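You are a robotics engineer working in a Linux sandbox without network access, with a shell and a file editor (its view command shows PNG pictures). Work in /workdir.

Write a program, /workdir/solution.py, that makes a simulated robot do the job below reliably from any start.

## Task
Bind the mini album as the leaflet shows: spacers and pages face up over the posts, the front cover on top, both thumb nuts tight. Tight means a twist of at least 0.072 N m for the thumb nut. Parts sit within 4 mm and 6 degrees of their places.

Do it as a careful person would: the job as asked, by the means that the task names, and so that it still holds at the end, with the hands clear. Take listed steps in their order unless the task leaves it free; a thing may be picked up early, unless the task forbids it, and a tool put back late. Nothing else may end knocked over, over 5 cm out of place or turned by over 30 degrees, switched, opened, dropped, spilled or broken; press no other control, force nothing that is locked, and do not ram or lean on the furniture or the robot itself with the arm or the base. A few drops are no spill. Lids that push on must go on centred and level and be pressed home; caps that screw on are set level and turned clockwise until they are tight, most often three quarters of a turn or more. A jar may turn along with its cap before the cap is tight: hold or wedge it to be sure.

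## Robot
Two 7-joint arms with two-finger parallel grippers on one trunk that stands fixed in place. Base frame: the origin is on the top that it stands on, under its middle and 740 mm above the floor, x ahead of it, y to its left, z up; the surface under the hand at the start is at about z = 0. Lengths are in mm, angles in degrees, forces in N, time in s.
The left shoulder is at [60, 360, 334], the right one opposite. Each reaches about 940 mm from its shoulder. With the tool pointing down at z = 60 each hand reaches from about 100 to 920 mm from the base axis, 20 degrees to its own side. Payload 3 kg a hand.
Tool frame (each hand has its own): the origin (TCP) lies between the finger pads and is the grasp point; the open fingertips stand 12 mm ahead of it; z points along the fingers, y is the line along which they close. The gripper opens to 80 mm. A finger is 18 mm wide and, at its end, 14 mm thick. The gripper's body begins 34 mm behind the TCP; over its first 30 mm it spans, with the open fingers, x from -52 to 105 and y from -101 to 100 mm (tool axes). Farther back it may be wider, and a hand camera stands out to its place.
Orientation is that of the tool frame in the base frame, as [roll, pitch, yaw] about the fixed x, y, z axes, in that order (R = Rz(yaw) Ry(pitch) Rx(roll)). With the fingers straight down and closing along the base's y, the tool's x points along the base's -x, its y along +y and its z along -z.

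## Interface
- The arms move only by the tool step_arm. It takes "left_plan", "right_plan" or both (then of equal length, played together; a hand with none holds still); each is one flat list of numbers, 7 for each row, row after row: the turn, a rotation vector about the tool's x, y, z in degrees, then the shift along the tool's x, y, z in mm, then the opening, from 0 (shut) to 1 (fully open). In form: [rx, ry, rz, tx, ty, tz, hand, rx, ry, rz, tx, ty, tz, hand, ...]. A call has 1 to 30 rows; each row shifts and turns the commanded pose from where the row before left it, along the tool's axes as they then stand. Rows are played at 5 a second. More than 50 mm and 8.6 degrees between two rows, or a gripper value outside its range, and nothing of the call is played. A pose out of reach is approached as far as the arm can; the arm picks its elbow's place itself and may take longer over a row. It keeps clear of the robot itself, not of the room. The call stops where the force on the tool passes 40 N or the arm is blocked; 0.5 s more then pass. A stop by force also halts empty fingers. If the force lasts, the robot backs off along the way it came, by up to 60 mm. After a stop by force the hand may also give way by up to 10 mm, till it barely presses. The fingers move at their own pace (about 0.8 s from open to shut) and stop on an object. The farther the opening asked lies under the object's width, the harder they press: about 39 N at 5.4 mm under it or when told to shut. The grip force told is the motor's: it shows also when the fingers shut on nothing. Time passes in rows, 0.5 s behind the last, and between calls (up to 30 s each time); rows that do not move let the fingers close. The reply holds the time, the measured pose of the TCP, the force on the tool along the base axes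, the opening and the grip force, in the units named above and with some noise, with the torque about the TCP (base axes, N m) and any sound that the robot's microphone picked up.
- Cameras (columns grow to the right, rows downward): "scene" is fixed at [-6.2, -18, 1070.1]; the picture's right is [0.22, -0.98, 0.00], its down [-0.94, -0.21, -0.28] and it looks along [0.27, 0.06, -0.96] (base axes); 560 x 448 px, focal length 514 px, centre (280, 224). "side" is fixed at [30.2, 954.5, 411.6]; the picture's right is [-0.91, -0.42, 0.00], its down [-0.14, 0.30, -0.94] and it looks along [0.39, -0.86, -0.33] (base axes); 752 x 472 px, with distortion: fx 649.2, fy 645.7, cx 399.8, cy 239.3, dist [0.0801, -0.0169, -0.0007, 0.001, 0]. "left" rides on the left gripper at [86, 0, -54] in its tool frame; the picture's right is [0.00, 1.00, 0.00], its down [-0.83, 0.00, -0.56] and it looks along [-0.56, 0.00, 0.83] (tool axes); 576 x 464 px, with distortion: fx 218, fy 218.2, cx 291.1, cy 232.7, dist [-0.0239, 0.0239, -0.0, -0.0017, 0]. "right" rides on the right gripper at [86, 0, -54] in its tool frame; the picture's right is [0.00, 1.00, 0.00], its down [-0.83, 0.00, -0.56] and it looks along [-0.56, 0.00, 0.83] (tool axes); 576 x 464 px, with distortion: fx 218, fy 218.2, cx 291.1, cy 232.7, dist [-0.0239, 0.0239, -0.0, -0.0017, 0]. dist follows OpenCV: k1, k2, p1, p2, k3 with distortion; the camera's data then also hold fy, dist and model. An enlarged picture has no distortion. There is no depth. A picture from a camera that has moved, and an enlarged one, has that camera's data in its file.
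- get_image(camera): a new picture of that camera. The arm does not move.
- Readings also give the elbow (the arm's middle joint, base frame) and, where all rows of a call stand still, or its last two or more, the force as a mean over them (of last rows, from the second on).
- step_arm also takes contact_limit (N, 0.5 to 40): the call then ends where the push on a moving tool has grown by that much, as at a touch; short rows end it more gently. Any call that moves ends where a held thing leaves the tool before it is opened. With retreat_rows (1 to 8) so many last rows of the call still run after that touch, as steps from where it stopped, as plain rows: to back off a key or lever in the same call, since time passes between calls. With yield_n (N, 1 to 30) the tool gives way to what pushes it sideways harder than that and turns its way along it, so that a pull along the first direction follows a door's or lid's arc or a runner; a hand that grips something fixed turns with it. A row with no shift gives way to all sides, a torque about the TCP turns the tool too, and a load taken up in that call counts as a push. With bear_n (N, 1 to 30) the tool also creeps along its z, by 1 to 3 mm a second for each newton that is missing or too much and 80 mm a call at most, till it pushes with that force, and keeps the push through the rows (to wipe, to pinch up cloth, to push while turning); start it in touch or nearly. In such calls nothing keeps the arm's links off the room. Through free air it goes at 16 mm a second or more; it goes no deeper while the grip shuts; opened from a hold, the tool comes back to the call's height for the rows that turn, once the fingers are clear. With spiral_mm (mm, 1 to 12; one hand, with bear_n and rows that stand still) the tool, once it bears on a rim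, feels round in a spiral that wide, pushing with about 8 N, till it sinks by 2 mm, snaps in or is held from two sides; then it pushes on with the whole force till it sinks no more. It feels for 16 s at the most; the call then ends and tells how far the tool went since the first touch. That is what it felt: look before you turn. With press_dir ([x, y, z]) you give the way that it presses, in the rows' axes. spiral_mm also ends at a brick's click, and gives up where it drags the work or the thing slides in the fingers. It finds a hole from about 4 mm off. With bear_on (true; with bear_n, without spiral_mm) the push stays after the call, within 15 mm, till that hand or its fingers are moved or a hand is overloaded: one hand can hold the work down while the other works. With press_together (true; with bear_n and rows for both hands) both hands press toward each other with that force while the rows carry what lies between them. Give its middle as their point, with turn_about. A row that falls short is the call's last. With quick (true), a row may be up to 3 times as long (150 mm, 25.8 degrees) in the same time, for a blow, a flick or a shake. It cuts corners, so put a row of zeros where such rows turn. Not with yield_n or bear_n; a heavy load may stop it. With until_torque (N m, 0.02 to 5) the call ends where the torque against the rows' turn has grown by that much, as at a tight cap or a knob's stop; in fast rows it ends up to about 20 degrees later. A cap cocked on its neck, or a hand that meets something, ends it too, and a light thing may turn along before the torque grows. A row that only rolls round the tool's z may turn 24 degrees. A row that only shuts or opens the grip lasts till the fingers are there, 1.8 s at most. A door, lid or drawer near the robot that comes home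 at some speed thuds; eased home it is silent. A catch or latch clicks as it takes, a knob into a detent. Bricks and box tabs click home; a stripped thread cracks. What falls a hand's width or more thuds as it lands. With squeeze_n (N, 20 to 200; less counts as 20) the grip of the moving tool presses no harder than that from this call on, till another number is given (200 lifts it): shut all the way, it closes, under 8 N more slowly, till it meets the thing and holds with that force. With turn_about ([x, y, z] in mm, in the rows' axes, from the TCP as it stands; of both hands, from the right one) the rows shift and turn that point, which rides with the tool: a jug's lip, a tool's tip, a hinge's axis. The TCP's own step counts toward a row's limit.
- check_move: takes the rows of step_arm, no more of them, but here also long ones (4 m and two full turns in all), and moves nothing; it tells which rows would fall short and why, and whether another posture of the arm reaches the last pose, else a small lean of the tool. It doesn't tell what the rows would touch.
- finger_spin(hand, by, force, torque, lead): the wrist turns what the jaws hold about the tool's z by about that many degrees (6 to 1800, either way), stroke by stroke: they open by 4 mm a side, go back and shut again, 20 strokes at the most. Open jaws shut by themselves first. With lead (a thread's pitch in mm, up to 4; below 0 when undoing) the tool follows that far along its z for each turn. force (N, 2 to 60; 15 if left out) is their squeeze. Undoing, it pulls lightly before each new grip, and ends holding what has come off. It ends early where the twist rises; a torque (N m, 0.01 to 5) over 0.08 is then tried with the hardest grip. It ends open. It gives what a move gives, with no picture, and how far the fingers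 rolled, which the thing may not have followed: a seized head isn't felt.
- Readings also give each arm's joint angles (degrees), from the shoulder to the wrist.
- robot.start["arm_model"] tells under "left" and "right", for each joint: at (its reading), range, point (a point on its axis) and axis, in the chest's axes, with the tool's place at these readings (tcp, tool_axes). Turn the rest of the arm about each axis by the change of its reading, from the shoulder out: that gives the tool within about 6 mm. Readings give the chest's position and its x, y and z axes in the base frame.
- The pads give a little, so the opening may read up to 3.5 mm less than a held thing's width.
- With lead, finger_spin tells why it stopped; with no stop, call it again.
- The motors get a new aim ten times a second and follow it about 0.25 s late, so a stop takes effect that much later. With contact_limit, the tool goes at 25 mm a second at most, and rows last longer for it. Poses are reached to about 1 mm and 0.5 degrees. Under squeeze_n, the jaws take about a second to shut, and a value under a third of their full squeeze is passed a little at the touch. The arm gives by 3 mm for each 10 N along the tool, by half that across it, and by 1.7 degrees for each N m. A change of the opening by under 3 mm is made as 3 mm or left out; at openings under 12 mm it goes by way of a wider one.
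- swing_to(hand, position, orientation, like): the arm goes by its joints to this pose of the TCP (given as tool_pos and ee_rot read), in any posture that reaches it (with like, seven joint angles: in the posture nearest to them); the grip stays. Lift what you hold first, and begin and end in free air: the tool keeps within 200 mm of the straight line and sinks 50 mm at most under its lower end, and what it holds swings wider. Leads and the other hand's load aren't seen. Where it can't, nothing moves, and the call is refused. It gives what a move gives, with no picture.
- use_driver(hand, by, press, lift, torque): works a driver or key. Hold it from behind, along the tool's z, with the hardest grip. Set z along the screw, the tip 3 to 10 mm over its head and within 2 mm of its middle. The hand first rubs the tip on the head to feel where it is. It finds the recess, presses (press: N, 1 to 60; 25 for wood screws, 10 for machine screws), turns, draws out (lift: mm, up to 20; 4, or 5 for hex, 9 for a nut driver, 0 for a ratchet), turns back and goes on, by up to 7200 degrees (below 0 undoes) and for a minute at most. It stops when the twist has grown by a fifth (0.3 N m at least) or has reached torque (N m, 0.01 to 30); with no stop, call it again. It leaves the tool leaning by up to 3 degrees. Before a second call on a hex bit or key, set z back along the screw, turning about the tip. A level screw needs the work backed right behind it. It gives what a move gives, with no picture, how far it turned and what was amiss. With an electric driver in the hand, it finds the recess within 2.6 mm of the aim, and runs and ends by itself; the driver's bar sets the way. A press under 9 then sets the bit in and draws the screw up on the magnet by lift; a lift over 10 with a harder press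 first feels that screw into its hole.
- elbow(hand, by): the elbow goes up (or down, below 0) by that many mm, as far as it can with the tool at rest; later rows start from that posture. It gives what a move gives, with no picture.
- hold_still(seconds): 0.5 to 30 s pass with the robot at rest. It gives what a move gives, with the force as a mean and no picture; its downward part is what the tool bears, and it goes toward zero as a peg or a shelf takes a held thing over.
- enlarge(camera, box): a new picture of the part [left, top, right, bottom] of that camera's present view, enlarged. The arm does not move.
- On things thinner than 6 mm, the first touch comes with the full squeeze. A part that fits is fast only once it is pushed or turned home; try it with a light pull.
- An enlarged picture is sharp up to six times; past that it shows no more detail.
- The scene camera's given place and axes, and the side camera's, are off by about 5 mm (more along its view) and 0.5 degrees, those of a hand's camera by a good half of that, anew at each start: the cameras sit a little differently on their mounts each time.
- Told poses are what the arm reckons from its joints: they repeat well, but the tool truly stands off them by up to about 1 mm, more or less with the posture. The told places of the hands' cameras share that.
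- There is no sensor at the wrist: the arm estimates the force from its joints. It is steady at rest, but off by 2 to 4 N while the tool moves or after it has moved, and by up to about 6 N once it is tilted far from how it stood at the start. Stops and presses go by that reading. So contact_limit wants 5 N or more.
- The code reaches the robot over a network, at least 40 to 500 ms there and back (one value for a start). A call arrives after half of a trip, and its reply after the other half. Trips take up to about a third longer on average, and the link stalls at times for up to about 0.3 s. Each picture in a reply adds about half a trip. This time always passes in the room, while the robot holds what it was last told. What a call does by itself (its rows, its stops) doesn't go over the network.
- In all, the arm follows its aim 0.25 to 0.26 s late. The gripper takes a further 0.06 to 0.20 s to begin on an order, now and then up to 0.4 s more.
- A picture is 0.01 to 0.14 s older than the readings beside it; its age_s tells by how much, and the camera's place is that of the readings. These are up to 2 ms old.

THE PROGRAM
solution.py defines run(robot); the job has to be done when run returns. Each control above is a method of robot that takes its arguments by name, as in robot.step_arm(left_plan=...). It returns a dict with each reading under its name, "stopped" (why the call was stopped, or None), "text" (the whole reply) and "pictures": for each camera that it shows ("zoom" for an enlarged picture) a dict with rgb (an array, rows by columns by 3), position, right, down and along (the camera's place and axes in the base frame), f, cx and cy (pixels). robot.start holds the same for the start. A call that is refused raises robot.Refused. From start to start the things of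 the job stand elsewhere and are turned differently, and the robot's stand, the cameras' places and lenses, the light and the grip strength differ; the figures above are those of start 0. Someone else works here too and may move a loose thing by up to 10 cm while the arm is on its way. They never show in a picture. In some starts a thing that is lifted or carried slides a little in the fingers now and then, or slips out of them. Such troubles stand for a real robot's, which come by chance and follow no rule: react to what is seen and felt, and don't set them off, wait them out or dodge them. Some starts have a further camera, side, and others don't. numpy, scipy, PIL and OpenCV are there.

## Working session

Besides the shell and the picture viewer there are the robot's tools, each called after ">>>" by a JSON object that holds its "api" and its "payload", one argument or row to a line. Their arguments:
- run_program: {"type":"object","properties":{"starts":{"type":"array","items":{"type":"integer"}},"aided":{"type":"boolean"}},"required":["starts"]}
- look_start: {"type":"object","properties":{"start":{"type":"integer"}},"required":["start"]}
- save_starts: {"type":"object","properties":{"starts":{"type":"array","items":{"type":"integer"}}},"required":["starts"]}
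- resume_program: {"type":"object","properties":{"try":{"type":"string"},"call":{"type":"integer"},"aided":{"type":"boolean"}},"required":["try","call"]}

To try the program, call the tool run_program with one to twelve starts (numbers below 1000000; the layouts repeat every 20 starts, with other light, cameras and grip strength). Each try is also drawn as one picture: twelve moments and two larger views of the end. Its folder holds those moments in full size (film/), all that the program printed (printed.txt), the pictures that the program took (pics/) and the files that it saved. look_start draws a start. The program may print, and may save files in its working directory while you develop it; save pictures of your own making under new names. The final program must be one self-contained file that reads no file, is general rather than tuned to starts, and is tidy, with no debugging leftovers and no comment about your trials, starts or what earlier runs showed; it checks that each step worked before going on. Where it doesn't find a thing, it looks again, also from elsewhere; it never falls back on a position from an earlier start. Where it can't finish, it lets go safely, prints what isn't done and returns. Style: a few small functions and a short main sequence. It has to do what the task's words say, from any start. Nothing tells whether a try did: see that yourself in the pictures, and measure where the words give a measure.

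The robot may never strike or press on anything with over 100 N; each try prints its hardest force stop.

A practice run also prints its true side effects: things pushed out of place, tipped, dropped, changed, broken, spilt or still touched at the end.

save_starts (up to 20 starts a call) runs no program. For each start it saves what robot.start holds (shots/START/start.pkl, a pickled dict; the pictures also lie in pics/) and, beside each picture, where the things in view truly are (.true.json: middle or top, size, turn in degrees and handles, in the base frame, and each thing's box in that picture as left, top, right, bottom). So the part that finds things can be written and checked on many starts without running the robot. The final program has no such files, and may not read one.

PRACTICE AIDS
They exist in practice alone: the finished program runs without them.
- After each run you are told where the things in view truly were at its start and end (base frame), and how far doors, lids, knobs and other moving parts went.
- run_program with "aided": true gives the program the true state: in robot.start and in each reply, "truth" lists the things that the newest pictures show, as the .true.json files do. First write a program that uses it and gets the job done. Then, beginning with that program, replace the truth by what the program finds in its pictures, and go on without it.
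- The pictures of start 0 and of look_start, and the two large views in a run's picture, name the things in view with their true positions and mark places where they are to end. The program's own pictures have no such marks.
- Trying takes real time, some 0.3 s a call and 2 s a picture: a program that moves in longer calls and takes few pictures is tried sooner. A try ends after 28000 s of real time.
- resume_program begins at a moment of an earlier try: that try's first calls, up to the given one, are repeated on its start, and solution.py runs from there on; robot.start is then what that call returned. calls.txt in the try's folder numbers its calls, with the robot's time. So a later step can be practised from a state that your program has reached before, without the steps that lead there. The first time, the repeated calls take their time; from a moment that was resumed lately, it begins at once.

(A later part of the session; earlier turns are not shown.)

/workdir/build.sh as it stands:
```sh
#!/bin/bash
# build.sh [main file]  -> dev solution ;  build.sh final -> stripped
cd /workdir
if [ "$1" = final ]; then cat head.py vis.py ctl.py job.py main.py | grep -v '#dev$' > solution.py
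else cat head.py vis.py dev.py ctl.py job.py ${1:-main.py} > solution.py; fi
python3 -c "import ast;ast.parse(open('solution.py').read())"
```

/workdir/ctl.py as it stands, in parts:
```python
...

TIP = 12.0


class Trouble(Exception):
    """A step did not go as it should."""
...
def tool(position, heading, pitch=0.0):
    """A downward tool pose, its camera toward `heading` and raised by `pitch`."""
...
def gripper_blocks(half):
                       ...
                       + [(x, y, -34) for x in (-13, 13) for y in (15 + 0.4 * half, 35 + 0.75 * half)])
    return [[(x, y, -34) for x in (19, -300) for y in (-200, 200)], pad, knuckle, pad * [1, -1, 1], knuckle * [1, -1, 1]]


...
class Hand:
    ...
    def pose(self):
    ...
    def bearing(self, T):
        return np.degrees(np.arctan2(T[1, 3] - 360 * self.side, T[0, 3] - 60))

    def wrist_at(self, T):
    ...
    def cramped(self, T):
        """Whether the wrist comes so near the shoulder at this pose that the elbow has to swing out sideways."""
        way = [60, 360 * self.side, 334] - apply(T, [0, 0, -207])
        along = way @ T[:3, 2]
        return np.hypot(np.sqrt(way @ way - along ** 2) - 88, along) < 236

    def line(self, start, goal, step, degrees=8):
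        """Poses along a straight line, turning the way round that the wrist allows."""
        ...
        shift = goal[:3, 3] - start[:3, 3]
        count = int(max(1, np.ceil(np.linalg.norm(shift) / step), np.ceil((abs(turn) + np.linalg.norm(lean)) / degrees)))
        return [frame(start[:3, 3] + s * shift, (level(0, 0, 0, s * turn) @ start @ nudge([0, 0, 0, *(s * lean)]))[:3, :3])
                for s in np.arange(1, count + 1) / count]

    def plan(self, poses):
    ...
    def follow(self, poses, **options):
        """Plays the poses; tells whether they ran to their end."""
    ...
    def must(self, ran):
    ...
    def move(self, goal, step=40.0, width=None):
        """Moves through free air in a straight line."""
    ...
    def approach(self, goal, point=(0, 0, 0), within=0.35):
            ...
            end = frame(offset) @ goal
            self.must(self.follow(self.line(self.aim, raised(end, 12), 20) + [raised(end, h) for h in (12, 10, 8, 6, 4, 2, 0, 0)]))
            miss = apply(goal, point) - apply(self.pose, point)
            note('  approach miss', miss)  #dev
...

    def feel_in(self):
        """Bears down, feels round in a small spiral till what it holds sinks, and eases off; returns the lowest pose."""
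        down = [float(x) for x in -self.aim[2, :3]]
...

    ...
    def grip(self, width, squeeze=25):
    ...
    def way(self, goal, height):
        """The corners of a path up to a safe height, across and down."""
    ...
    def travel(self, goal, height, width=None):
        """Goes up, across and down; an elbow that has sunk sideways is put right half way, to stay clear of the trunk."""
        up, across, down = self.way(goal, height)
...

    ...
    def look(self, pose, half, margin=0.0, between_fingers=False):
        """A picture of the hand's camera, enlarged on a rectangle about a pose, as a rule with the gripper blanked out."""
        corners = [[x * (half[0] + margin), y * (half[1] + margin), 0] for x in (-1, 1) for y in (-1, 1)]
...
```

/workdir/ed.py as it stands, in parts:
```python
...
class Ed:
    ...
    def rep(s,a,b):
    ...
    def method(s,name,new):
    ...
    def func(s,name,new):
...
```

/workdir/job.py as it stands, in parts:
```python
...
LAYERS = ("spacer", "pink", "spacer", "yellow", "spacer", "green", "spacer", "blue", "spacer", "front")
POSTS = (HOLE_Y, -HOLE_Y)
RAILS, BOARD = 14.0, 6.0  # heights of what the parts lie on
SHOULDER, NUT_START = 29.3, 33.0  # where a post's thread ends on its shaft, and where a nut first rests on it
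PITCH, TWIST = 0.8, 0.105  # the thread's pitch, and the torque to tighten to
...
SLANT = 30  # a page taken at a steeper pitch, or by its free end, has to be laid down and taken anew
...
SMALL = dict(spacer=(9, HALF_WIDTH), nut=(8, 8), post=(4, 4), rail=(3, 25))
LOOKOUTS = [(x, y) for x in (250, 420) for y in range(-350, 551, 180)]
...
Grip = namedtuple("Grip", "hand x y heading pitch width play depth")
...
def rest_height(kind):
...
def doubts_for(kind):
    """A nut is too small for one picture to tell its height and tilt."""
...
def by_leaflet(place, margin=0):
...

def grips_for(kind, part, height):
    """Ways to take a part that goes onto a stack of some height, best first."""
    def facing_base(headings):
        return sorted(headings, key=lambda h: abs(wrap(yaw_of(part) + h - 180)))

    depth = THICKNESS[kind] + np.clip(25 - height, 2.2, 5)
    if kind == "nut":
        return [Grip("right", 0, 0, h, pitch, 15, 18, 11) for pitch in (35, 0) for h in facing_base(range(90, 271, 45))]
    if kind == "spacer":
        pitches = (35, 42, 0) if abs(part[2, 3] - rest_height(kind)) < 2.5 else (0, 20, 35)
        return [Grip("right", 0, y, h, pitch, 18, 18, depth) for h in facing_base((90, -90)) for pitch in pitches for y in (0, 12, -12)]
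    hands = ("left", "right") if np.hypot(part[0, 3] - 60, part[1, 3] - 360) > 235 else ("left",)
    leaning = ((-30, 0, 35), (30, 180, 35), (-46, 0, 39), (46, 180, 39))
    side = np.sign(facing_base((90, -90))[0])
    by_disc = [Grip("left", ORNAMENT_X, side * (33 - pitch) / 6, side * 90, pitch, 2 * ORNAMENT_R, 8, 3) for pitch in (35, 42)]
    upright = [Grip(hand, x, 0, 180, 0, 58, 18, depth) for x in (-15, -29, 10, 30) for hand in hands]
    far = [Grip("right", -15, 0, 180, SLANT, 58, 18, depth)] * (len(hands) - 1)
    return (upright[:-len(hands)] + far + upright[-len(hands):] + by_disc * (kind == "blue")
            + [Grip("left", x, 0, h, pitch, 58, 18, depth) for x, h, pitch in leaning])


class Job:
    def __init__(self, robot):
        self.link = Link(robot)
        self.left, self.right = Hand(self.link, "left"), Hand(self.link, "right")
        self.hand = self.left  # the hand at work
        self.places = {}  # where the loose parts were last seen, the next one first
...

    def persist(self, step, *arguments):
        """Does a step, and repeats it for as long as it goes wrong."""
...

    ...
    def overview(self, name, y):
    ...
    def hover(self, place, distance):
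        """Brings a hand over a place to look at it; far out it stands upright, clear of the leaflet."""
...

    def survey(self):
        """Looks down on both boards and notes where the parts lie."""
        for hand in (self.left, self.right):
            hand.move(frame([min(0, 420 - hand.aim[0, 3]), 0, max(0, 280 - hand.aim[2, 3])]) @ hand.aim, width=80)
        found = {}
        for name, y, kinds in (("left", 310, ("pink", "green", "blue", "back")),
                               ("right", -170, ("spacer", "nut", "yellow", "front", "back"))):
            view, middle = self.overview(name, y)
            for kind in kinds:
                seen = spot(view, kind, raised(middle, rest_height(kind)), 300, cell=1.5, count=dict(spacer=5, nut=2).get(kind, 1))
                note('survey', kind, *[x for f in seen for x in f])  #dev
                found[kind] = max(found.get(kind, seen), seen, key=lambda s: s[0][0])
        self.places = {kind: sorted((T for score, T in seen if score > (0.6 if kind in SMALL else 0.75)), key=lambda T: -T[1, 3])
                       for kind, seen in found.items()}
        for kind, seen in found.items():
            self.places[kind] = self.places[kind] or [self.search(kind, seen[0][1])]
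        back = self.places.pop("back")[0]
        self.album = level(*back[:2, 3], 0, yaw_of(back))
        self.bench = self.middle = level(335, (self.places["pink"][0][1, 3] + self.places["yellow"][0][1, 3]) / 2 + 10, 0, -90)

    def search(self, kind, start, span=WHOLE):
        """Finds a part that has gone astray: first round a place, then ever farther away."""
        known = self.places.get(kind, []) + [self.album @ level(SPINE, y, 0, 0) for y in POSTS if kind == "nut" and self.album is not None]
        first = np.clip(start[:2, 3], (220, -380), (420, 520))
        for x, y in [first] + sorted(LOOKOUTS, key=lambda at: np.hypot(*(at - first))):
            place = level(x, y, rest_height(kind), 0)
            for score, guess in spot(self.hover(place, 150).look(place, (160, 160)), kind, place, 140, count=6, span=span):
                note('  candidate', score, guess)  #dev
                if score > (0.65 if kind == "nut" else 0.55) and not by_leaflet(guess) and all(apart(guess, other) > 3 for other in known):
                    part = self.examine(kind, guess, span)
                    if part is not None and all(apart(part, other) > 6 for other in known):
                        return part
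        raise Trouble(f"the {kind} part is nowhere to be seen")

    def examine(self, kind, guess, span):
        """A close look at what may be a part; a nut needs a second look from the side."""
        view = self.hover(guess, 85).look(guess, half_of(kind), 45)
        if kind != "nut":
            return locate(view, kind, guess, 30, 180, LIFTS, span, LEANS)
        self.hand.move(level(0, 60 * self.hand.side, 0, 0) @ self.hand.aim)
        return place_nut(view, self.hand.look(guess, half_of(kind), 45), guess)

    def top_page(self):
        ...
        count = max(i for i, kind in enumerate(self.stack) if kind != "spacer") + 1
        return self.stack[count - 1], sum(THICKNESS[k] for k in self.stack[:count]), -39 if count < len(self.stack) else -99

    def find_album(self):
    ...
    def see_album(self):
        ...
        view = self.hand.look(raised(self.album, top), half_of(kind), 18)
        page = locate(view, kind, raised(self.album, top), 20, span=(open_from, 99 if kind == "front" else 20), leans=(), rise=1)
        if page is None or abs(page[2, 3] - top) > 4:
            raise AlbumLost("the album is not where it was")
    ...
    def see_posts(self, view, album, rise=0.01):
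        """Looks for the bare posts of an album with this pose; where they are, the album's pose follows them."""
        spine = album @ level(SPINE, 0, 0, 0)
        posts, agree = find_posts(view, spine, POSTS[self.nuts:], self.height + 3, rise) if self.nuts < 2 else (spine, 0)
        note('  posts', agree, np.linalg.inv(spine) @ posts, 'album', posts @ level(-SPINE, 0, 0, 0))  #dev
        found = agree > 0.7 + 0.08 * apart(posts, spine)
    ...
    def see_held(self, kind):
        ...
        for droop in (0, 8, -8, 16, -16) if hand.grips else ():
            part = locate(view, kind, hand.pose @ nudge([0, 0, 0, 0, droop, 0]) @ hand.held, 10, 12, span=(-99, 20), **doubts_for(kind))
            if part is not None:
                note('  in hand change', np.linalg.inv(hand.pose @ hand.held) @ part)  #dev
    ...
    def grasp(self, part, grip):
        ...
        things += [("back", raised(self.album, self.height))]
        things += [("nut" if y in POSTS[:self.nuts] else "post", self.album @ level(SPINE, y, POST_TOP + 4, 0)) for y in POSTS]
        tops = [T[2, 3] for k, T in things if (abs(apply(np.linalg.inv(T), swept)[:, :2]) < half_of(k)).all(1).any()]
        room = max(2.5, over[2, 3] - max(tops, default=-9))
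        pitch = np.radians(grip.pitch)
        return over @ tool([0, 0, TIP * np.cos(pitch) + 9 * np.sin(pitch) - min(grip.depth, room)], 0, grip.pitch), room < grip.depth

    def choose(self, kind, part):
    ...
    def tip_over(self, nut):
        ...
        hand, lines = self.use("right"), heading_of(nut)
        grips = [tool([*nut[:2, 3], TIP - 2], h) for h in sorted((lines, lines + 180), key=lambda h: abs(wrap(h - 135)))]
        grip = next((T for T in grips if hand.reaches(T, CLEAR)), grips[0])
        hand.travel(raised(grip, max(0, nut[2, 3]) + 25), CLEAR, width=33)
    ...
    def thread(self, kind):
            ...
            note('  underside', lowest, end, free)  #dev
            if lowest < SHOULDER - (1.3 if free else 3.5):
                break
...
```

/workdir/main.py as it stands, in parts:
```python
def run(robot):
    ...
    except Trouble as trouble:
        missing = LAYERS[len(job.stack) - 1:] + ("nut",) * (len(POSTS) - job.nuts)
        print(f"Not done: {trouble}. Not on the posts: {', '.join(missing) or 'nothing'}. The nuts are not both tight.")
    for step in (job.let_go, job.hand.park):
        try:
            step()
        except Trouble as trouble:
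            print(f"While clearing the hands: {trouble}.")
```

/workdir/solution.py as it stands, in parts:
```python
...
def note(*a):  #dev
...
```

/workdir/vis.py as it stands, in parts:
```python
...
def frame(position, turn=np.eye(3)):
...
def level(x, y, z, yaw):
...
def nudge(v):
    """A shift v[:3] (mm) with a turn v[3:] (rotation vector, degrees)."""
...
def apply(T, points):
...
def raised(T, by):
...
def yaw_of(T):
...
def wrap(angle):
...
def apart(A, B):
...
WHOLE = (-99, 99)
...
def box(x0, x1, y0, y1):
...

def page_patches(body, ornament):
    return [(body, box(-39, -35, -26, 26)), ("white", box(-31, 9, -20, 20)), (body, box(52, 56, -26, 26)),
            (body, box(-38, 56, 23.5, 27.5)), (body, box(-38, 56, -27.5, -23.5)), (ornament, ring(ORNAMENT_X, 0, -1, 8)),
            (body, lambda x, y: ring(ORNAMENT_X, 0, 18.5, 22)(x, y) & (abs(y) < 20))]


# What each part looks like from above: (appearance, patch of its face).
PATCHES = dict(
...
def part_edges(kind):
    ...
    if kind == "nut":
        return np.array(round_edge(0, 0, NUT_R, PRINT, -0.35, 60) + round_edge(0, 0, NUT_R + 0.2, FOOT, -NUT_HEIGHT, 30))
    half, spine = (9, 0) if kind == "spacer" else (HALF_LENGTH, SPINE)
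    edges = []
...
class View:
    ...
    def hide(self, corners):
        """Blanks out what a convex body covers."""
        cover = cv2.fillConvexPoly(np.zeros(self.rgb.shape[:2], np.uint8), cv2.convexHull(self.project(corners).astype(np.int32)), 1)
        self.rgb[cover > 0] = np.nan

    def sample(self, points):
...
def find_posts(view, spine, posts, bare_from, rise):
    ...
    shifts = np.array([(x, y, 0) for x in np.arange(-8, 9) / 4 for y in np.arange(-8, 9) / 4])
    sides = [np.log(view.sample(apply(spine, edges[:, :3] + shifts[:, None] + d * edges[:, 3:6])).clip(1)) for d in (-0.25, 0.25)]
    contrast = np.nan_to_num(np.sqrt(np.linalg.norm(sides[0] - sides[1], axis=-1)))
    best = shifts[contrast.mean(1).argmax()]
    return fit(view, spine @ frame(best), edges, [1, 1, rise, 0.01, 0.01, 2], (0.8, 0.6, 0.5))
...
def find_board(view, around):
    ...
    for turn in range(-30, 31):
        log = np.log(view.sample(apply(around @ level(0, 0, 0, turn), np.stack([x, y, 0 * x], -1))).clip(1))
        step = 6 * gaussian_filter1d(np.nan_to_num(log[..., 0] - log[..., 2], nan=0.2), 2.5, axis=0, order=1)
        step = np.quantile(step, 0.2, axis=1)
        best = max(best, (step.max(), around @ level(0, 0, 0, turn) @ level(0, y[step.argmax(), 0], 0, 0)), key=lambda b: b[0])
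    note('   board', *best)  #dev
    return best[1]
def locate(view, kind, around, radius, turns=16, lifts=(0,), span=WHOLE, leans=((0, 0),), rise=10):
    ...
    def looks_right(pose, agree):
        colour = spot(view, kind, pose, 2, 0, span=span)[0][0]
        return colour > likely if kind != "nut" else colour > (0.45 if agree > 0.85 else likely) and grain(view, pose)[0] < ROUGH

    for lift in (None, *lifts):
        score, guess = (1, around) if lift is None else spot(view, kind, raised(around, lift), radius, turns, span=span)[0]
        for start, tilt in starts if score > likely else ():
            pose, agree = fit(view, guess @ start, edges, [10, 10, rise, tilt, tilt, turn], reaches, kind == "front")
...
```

```bash
cd /workdir && cat > tidy1.py <<'EOF'
from ed import Ed
v = Ed('vis.py')
v.func('page_patches', '''
def page_patches(body, ornament):
    return [(body, box(-39, -35, -26, 26)), (body, box(52, 56, -26, 26)),
            (body, box(-38, 56, 23.5, 27.5)), (body, box(-38, 56, -27.5, -23.5)),
            (body, lambda x, y: ring(ORNAMENT_X, 0, 18.5, 22)(x, y) & (abs(y) < 20)),
            ("white", box(-31, 9, -20, 20)), (ornament, ring(ORNAMENT_X, 0, -1, 8))]
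''')
v.rep('''        return np.array(round_edge(0, 0, NUT_R, PRINT, -0.35, 60) + round_edge(0, 0, NUT_R + 0.2, FOOT, -NUT_HEIGHT, 30))
''', '''        cap, foot = round_edge(0, 0, NUT_R, PRINT, -0.35, 60), round_edge(0, 0, NUT_R + 0.2, FOOT, -NUT_HEIGHT, 30)
        return np.array(cap + foot)
''')
v.rep('''        cover = cv2.fillConvexPoly(np.zeros(self.rgb.shape[:2], np.uint8), cv2.convexHull(self.project(corners).astype(np.int32)), 1)
        self.rgb[cover > 0] = np.nan
''', '''        outline = cv2.convexHull(self.project(corners).astype(np.int32))
        self.rgb[cv2.fillConvexPoly(np.zeros(self.rgb.shape[:2], np.uint8), outline, 1) > 0] = np.nan
''')
v.rep('''    sides = [np.log(view.sample(apply(spine, edges[:, :3] + shifts[:, None] + d * edges[:, 3:6])).clip(1)) for d in (-0.25, 0.25)]
    contrast = np.nan_to_num(np.sqrt(np.linalg.norm(sides[0] - sides[1], axis=-1)))
''', '''    inner, outer = (np.log(view.sample(apply(spine, edges[:, :3] + shifts[:, None] + d * edges[:, 3:6])).clip(1))
                    for d in (-0.25, 0.25))
    contrast = np.nan_to_num(np.sqrt(np.linalg.norm(inner - outer, axis=-1)))
''')
v.rep('''        log = np.log(view.sample(apply(around @ level(0, 0, 0, turn), np.stack([x, y, 0 * x], -1))).clip(1))
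''', '''        turned = around @ level(0, 0, 0, turn)
        log = np.log(view.sample(apply(turned, np.stack([x, y, 0 * x], -1))).clip(1))
''')
v.rep('''        best = max(best, (step.max(), around @ level(0, 0, 0, turn) @ level(0, y[step.argmax(), 0], 0, 0)), key=lambda b: b[0])
''', '''        if step.max() > best[0]:
            best = step.max(), turned @ level(0, y[step.argmax(), 0], 0, 0)
''')
v.rep('''        return colour > likely if kind != "nut" else colour > (0.45 if agree > 0.85 else likely) and grain(view, pose)[0] < ROUGH
''', '''        if kind != "nut":
            return colour > likely
        return colour > (0.45 if agree > 0.85 else likely) and grain(view, pose)[0] < ROUGH
''')
v.rep('''        score, guess = (1, around) if lift is None else spot(view, kind, raised(around, lift), radius, turns, span=span)[0]
''', '''        score, guess = 1, around
        if lift is not None:
            score, guess = spot(view, kind, raised(around, lift), radius, turns, span=span)[0]
''')

c = Ed('ctl.py')
c.rep('''TIP = 12.0
''', '''TIP = 12.0  # how far the fingertips stand ahead of the tool's origin
SHOULDERS = dict(left=np.array([60, 360, 334]), right=np.array([60, -360, 334]))
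''')
c.rep('''    return [[(x, y, -34) for x in (19, -300) for y in (-200, 200)], pad, knuckle, pad * [1, -1, 1], knuckle * [1, -1, 1]]
''', '''    body = np.array([(x, y, -34) for x in (19, -300) for y in (-200, 200)])
    return [body, pad, knuckle, pad * [1, -1, 1], knuckle * [1, -1, 1]]
''')
c.rep('''        return np.degrees(np.arctan2(T[1, 3] - 360 * self.side, T[0, 3] - 60))
''', '''        x, y, _ = T[:3, 3] - SHOULDERS[self.name]
        return np.degrees(np.arctan2(y, x))
''')
c.rep('''        way = [60, 360 * self.side, 334] - apply(T, [0, 0, -207])
''', '''        way = SHOULDERS[self.name] - apply(T, [0, 0, -207])
''')
c.rep('''        count = int(max(1, np.ceil(np.linalg.norm(shift) / step), np.ceil((abs(turn) + np.linalg.norm(lean)) / degrees)))
        return [frame(start[:3, 3] + s * shift, (level(0, 0, 0, s * turn) @ start @ nudge([0, 0, 0, *(s * lean)]))[:3, :3])
                for s in np.arange(1, count + 1) / count]
''', '''        count = int(np.ceil(max(1, np.linalg.norm(shift) / step, (abs(turn) + np.linalg.norm(lean)) / degrees)))
        return [frame(start[:3, 3] + s * shift) @ level(0, 0, 0, s * turn) @ frame([0, 0, 0], start[:3, :3])
                @ nudge([0, 0, 0, *(s * lean)]) for s in np.arange(1, count + 1) / count]
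''')
c.rep('''            self.must(self.follow(self.line(self.aim, raised(end, 12), 20) + [raised(end, h) for h in (12, 10, 8, 6, 4, 2, 0, 0)]))
''', '''            descent = [raised(end, h) for h in (12, 10, 8, 6, 4, 2, 0, 0)]
            self.must(self.follow(self.line(self.aim, descent[0], 20) + descent))
''')
c.rep('''"""Bears down, feels round in a small spiral till what it holds sinks, and eases off; returns the lowest pose."""''',
      '''"""Feels round in a small spiral till what it holds sinks, and eases off; returns the lowest pose."""''')
c.rep('''"""Goes up, across and down; an elbow that has sunk sideways is put right half way, to stay clear of the trunk."""''',
      '''"""Goes up, across and down; an elbow that has sunk toward the trunk is raised on the way."""''')
c.rep('''"""A picture of the hand's camera, enlarged on a rectangle about a pose, as a rule with the gripper blanked out."""''',
      '''"""The hand camera's view, enlarged on a rectangle about a pose, as a rule with the gripper blanked out."""''')

j = Ed('job.py')
j.rep('''SHOULDER, NUT_START = 29.3, 33.0 ''', '''THREAD_END, NUT_START = 29.3, 33.0 ''')
j.rep('lowest < SHOULDER - ', 'lowest < THREAD_END - ')
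j.func('grips_for', '''
def grips_for(kind, part, height):
    """Ways to take a part that goes onto a stack of some height, best first."""
    def facing_base(headings):
        return sorted(headings, key=lambda h: abs(wrap(yaw_of(part) + h - 180)))

    def by_sides(hand, x, heading=180, pitch=0):
        return Grip(hand, x, 0, heading, pitch, 2 * HALF_WIDTH, 18, depth)

    depth = THICKNESS[kind] + np.clip(25 - height, 2.2, 5)
    if kind == "nut":
        headings = facing_base(range(90, 271, 45))
        return [Grip("right", 0, 0, h, pitch, 15, 18, 11) for pitch in (35, 0) for h in headings]
    if kind == "spacer":
        pitches = (35, 42, 0) if abs(part[2, 3] - rest_height(kind)) < 2.5 else (0, 20, 35)
        return [Grip("right", 0, y, h, pitch, 18, 18, depth)
                for h in facing_base((90, -90)) for pitch in pitches for y in (0, 12, -12)]
    hands = ("left", "right") if apart(part, frame(SHOULDERS["left"])) > 235 else ("left",)
    grips = [by_sides(hand, x) for x in (-15, -29, 10) for hand in hands]
    grips += [by_sides(hand, -15, pitch=SLANT) for hand in hands[1:]] + [by_sides(hand, 30) for hand in hands]
    if kind == "blue":
        heading = facing_base((90, -90))[0]
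        grips += [Grip("left", ORNAMENT_X, np.sign(heading) * (33 - pitch) / 6, heading, pitch, 2 * ORNAMENT_R, 8, 3)
                  for pitch in (35, 42)]
    return grips + [by_sides("left", *way) for way in ((-30, 0, 35), (30, 180, 35), (-46, 0, 39), (46, 180, 39))]
''')
j.method('survey', '''
    def survey(self):
        """Looks down on both boards and notes where the parts lie."""
        for hand in (self.left, self.right):
            hand.move(frame([min(0, 420 - hand.aim[0, 3]), 0, max(0, 280 - hand.aim[2, 3])]) @ hand.aim, width=80)
        found = {}
        for name, y, kinds in (("left", 310, ("pink", "green", "blue", "back")),
                               ("right", -170, ("spacer", "nut", "yellow", "front", "back"))):
            view, middle = self.overview(name, y)
            for kind in kinds:
                seen = spot(view, kind, raised(middle, rest_height(kind)), 300, cell=1.5, count=PARTS.count(kind))
                note('survey', kind, *[x for f in seen for x in f])  #dev
                found[kind] = max(found.get(kind, seen), seen, key=lambda s: s[0][0])
        for kind, seen in found.items():
            sure = [T for score, T in seen if score > (0.6 if kind in SMALL else 0.75)]
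            self.places[kind] = sorted(sure, key=lambda T: -T[1, 3])
        for kind, seen in found.items():
            self.places[kind] = self.places[kind] or [self.search(kind, seen[0][1])]
        back = self.places.pop("back")[0]
        self.album = level(*back[:2, 3], 0, yaw_of(back))
        between = (self.places["pink"][0][1, 3] + self.places["yellow"][0][1, 3]) / 2
        self.bench = self.middle = level(335, between + 10, 0, -90)
''')
j.rep('''POSTS = (HOLE_Y, -HOLE_Y)
''', '''PARTS = ("back", *LAYERS, "nut", "nut")
POSTS = (HOLE_Y, -HOLE_Y)
''')
j.method('search', '''
    def search(self, kind, start, span=WHOLE):
        """Finds a part that has gone astray: first round a place, then ever farther away."""
        def unknown(place, distance):
            return all(apart(place, other) > distance for other in known)

        known = list(self.places.get(kind, []))
        if kind == "nut" and self.album is not None:
            known += [self.album @ level(SPINE, y, 0, 0) for y in POSTS]
        first = np.clip(start[:2, 3], (220, -380), (420, 520))
        for x, y in [first] + sorted(LOOKOUTS, key=lambda at: np.hypot(*(at - first))):
            place = level(x, y, rest_height(kind), 0)
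            view = self.hover(place, 150).look(place, (160, 160))
            for score, guess in spot(view, kind, place, 140, count=6, span=span):
                note('  candidate', score, guess)  #dev
                if score > (0.65 if kind == "nut" else 0.55) and not by_leaflet(guess) and unknown(guess, 3):
                    part = self.examine(kind, guess, span)
                    if part is not None and unknown(part, 6):
                        return part
        raise Trouble(f"the {kind} part is nowhere to be seen")
''')
j.rep('''        return self.stack[count - 1], sum(THICKNESS[k] for k in self.stack[:count]), -39 if count < len(self.stack) else -99
''', '''        open_from = -39 if count < len(self.stack) else -99
        return self.stack[count - 1], sum(THICKNESS[k] for k in self.stack[:count]), open_from
''')
j.rep('''        page = locate(view, kind, raised(self.album, top), 20, span=(open_from, 99 if kind == "front" else 20), leans=(), rise=1)
''', '''        span = (open_from, 99 if kind == "front" else 20)
        page = locate(view, kind, raised(self.album, top), 20, span=span, leans=(), rise=1)
''')
j.rep('''        spine = album @ level(SPINE, 0, 0, 0)
        posts, agree = find_posts(view, spine, POSTS[self.nuts:], self.height + 3, rise) if self.nuts < 2 else (spine, 0)
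''', '''        if self.nuts == len(POSTS):
            return False
        spine = album @ level(SPINE, 0, 0, 0)
        posts, agree = find_posts(view, spine, POSTS[self.nuts:], self.height + 3, rise)
''')
j.rep('''            part = locate(view, kind, hand.pose @ nudge([0, 0, 0, 0, droop, 0]) @ hand.held, 10, 12, span=(-99, 20), **doubts_for(kind))
''', '''            guess = hand.pose @ nudge([0, 0, 0, 0, droop, 0]) @ hand.held
            part = locate(view, kind, guess, 10, 12, span=(-99, 20), **doubts_for(kind))
''')
j.rep('''        things += [("nut" if y in POSTS[:self.nuts] else "post", self.album @ level(SPINE, y, POST_TOP + 4, 0)) for y in POSTS]
''', '''        things += [("nut" if i < self.nuts else "post", self.album @ level(SPINE, y, POST_TOP + 4, 0))
                   for i, y in enumerate(POSTS)]
''')
j.rep('''        return over @ tool([0, 0, TIP * np.cos(pitch) + 9 * np.sin(pitch) - min(grip.depth, room)], 0, grip.pitch), room < grip.depth
''', '''        above = TIP * np.cos(pitch) + 9 * np.sin(pitch) - min(grip.depth, room)
        return over @ tool([0, 0, above], 0, grip.pitch), room < grip.depth
''')
j.rep('''        grips = [tool([*nut[:2, 3], TIP - 2], h) for h in sorted((lines, lines + 180), key=lambda h: abs(wrap(h - 135)))]
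''', '''        headings = sorted((lines, lines + 180), key=lambda h: abs(wrap(h - 135)))
        grips = [tool([*nut[:2, 3], TIP - 2], h) for h in headings]
''')
j.rep('''    def persist(self, step, *arguments):''', '''    def clear_hands(self):
        for step in (self.let_go, self.hand.park):
            try:
                step()
            except Trouble as trouble:
                print(f"While clearing the hands: {trouble}.")

    def persist(self, step, *arguments):''')
m = Ed('main.py')
m.rep('''        missing = LAYERS[len(job.stack) - 1:] + ("nut",) * (len(POSTS) - job.nuts)
        print(f"Not done: {trouble}. Not on the posts: {', '.join(missing) or 'nothing'}. The nuts are not both tight.")
    for step in (job.let_go, job.hand.park):
        try:
            step()
        except Trouble as trouble:
            print(f"While clearing the hands: {trouble}.")
''', '''        missing = ", ".join(PARTS[len(job.stack) + job.nuts:]) or "nothing"
        print(f"Not done: {trouble}. Not on the posts: {missing}. The nuts are not both tight.")
    finally:
        job.clear_hands()
''')
EOF
python3 tidy1.py && ./build.sh final && wc -l solution.py && awk 'length>120 {print FNR": "$0}' solution.py; grep -n -i -E 'note\(|keep\(|#dev|trial|start [0-9]' solution.py; diff <(cat bak045/job.py) job.py | head -5
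python3 - <<'EOF'
import numpy as np, importlib.util
def load(p):
    s=importlib.util.spec_from_file_location('m',p); m=importlib.util.module_from_spec(s); s.loader.exec_module(m); return m
a,b=load('good_045.py'),load('solution.py')
rng=np.random.default_rng(0)
for _ in range(300):
    T=a.level(*rng.uniform([150,-400,0],[500,500,30]),rng.uniform(-180,180)); k=rng.choice(['nut','spacer','blue','pink','front']); h=rng.uniform(3,29)
    ga,gb=a.grips_for(k,T,h),b.grips_for(k,T,h)
    assert len(ga)==len(gb) and all(x[0]==y[0] and np.allclose(x[1:],y[1:]) for x,y in zip(ga,gb)),(ga,gb)
class H: 
    side=1; name='left'
    def __getitem__(s,k): return [0]*7
for _ in range(100):
    S=a.tool(rng.uniform(100,500,3),rng.uniform(0,360),rng.uniform(0,40)); G=a.tool(rng.uniform(100,500,3),rng.uniform(0,360),rng.uniform(0,40))
    out=[]
    for m in (a,b):
        h=m.Hand.__new__(m.Hand); h.side=1; h.name='left'; h.link=type('L',(),{'state':{'left_joint angles':[0]*7}})()
        out.append((np.array(h.line(S,G,40)),h.cramped(G)))
    assert np.allclose(out[0][0],out[1][0]) and out[0][1]==out[1][1]
print('same')
EOF
```

```text
1152 solution.py
5a6
> PARTS = ("back", *LAYERS, "nut", "nut")
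8c9
< SHOULDER, NUT_START = 29.3, 33.0  # where a post's thread ends on its shaft, and where a nut first rests on it
---
same
```

```bash
cd /workdir && ./build.sh
```

```text
(no output)
```

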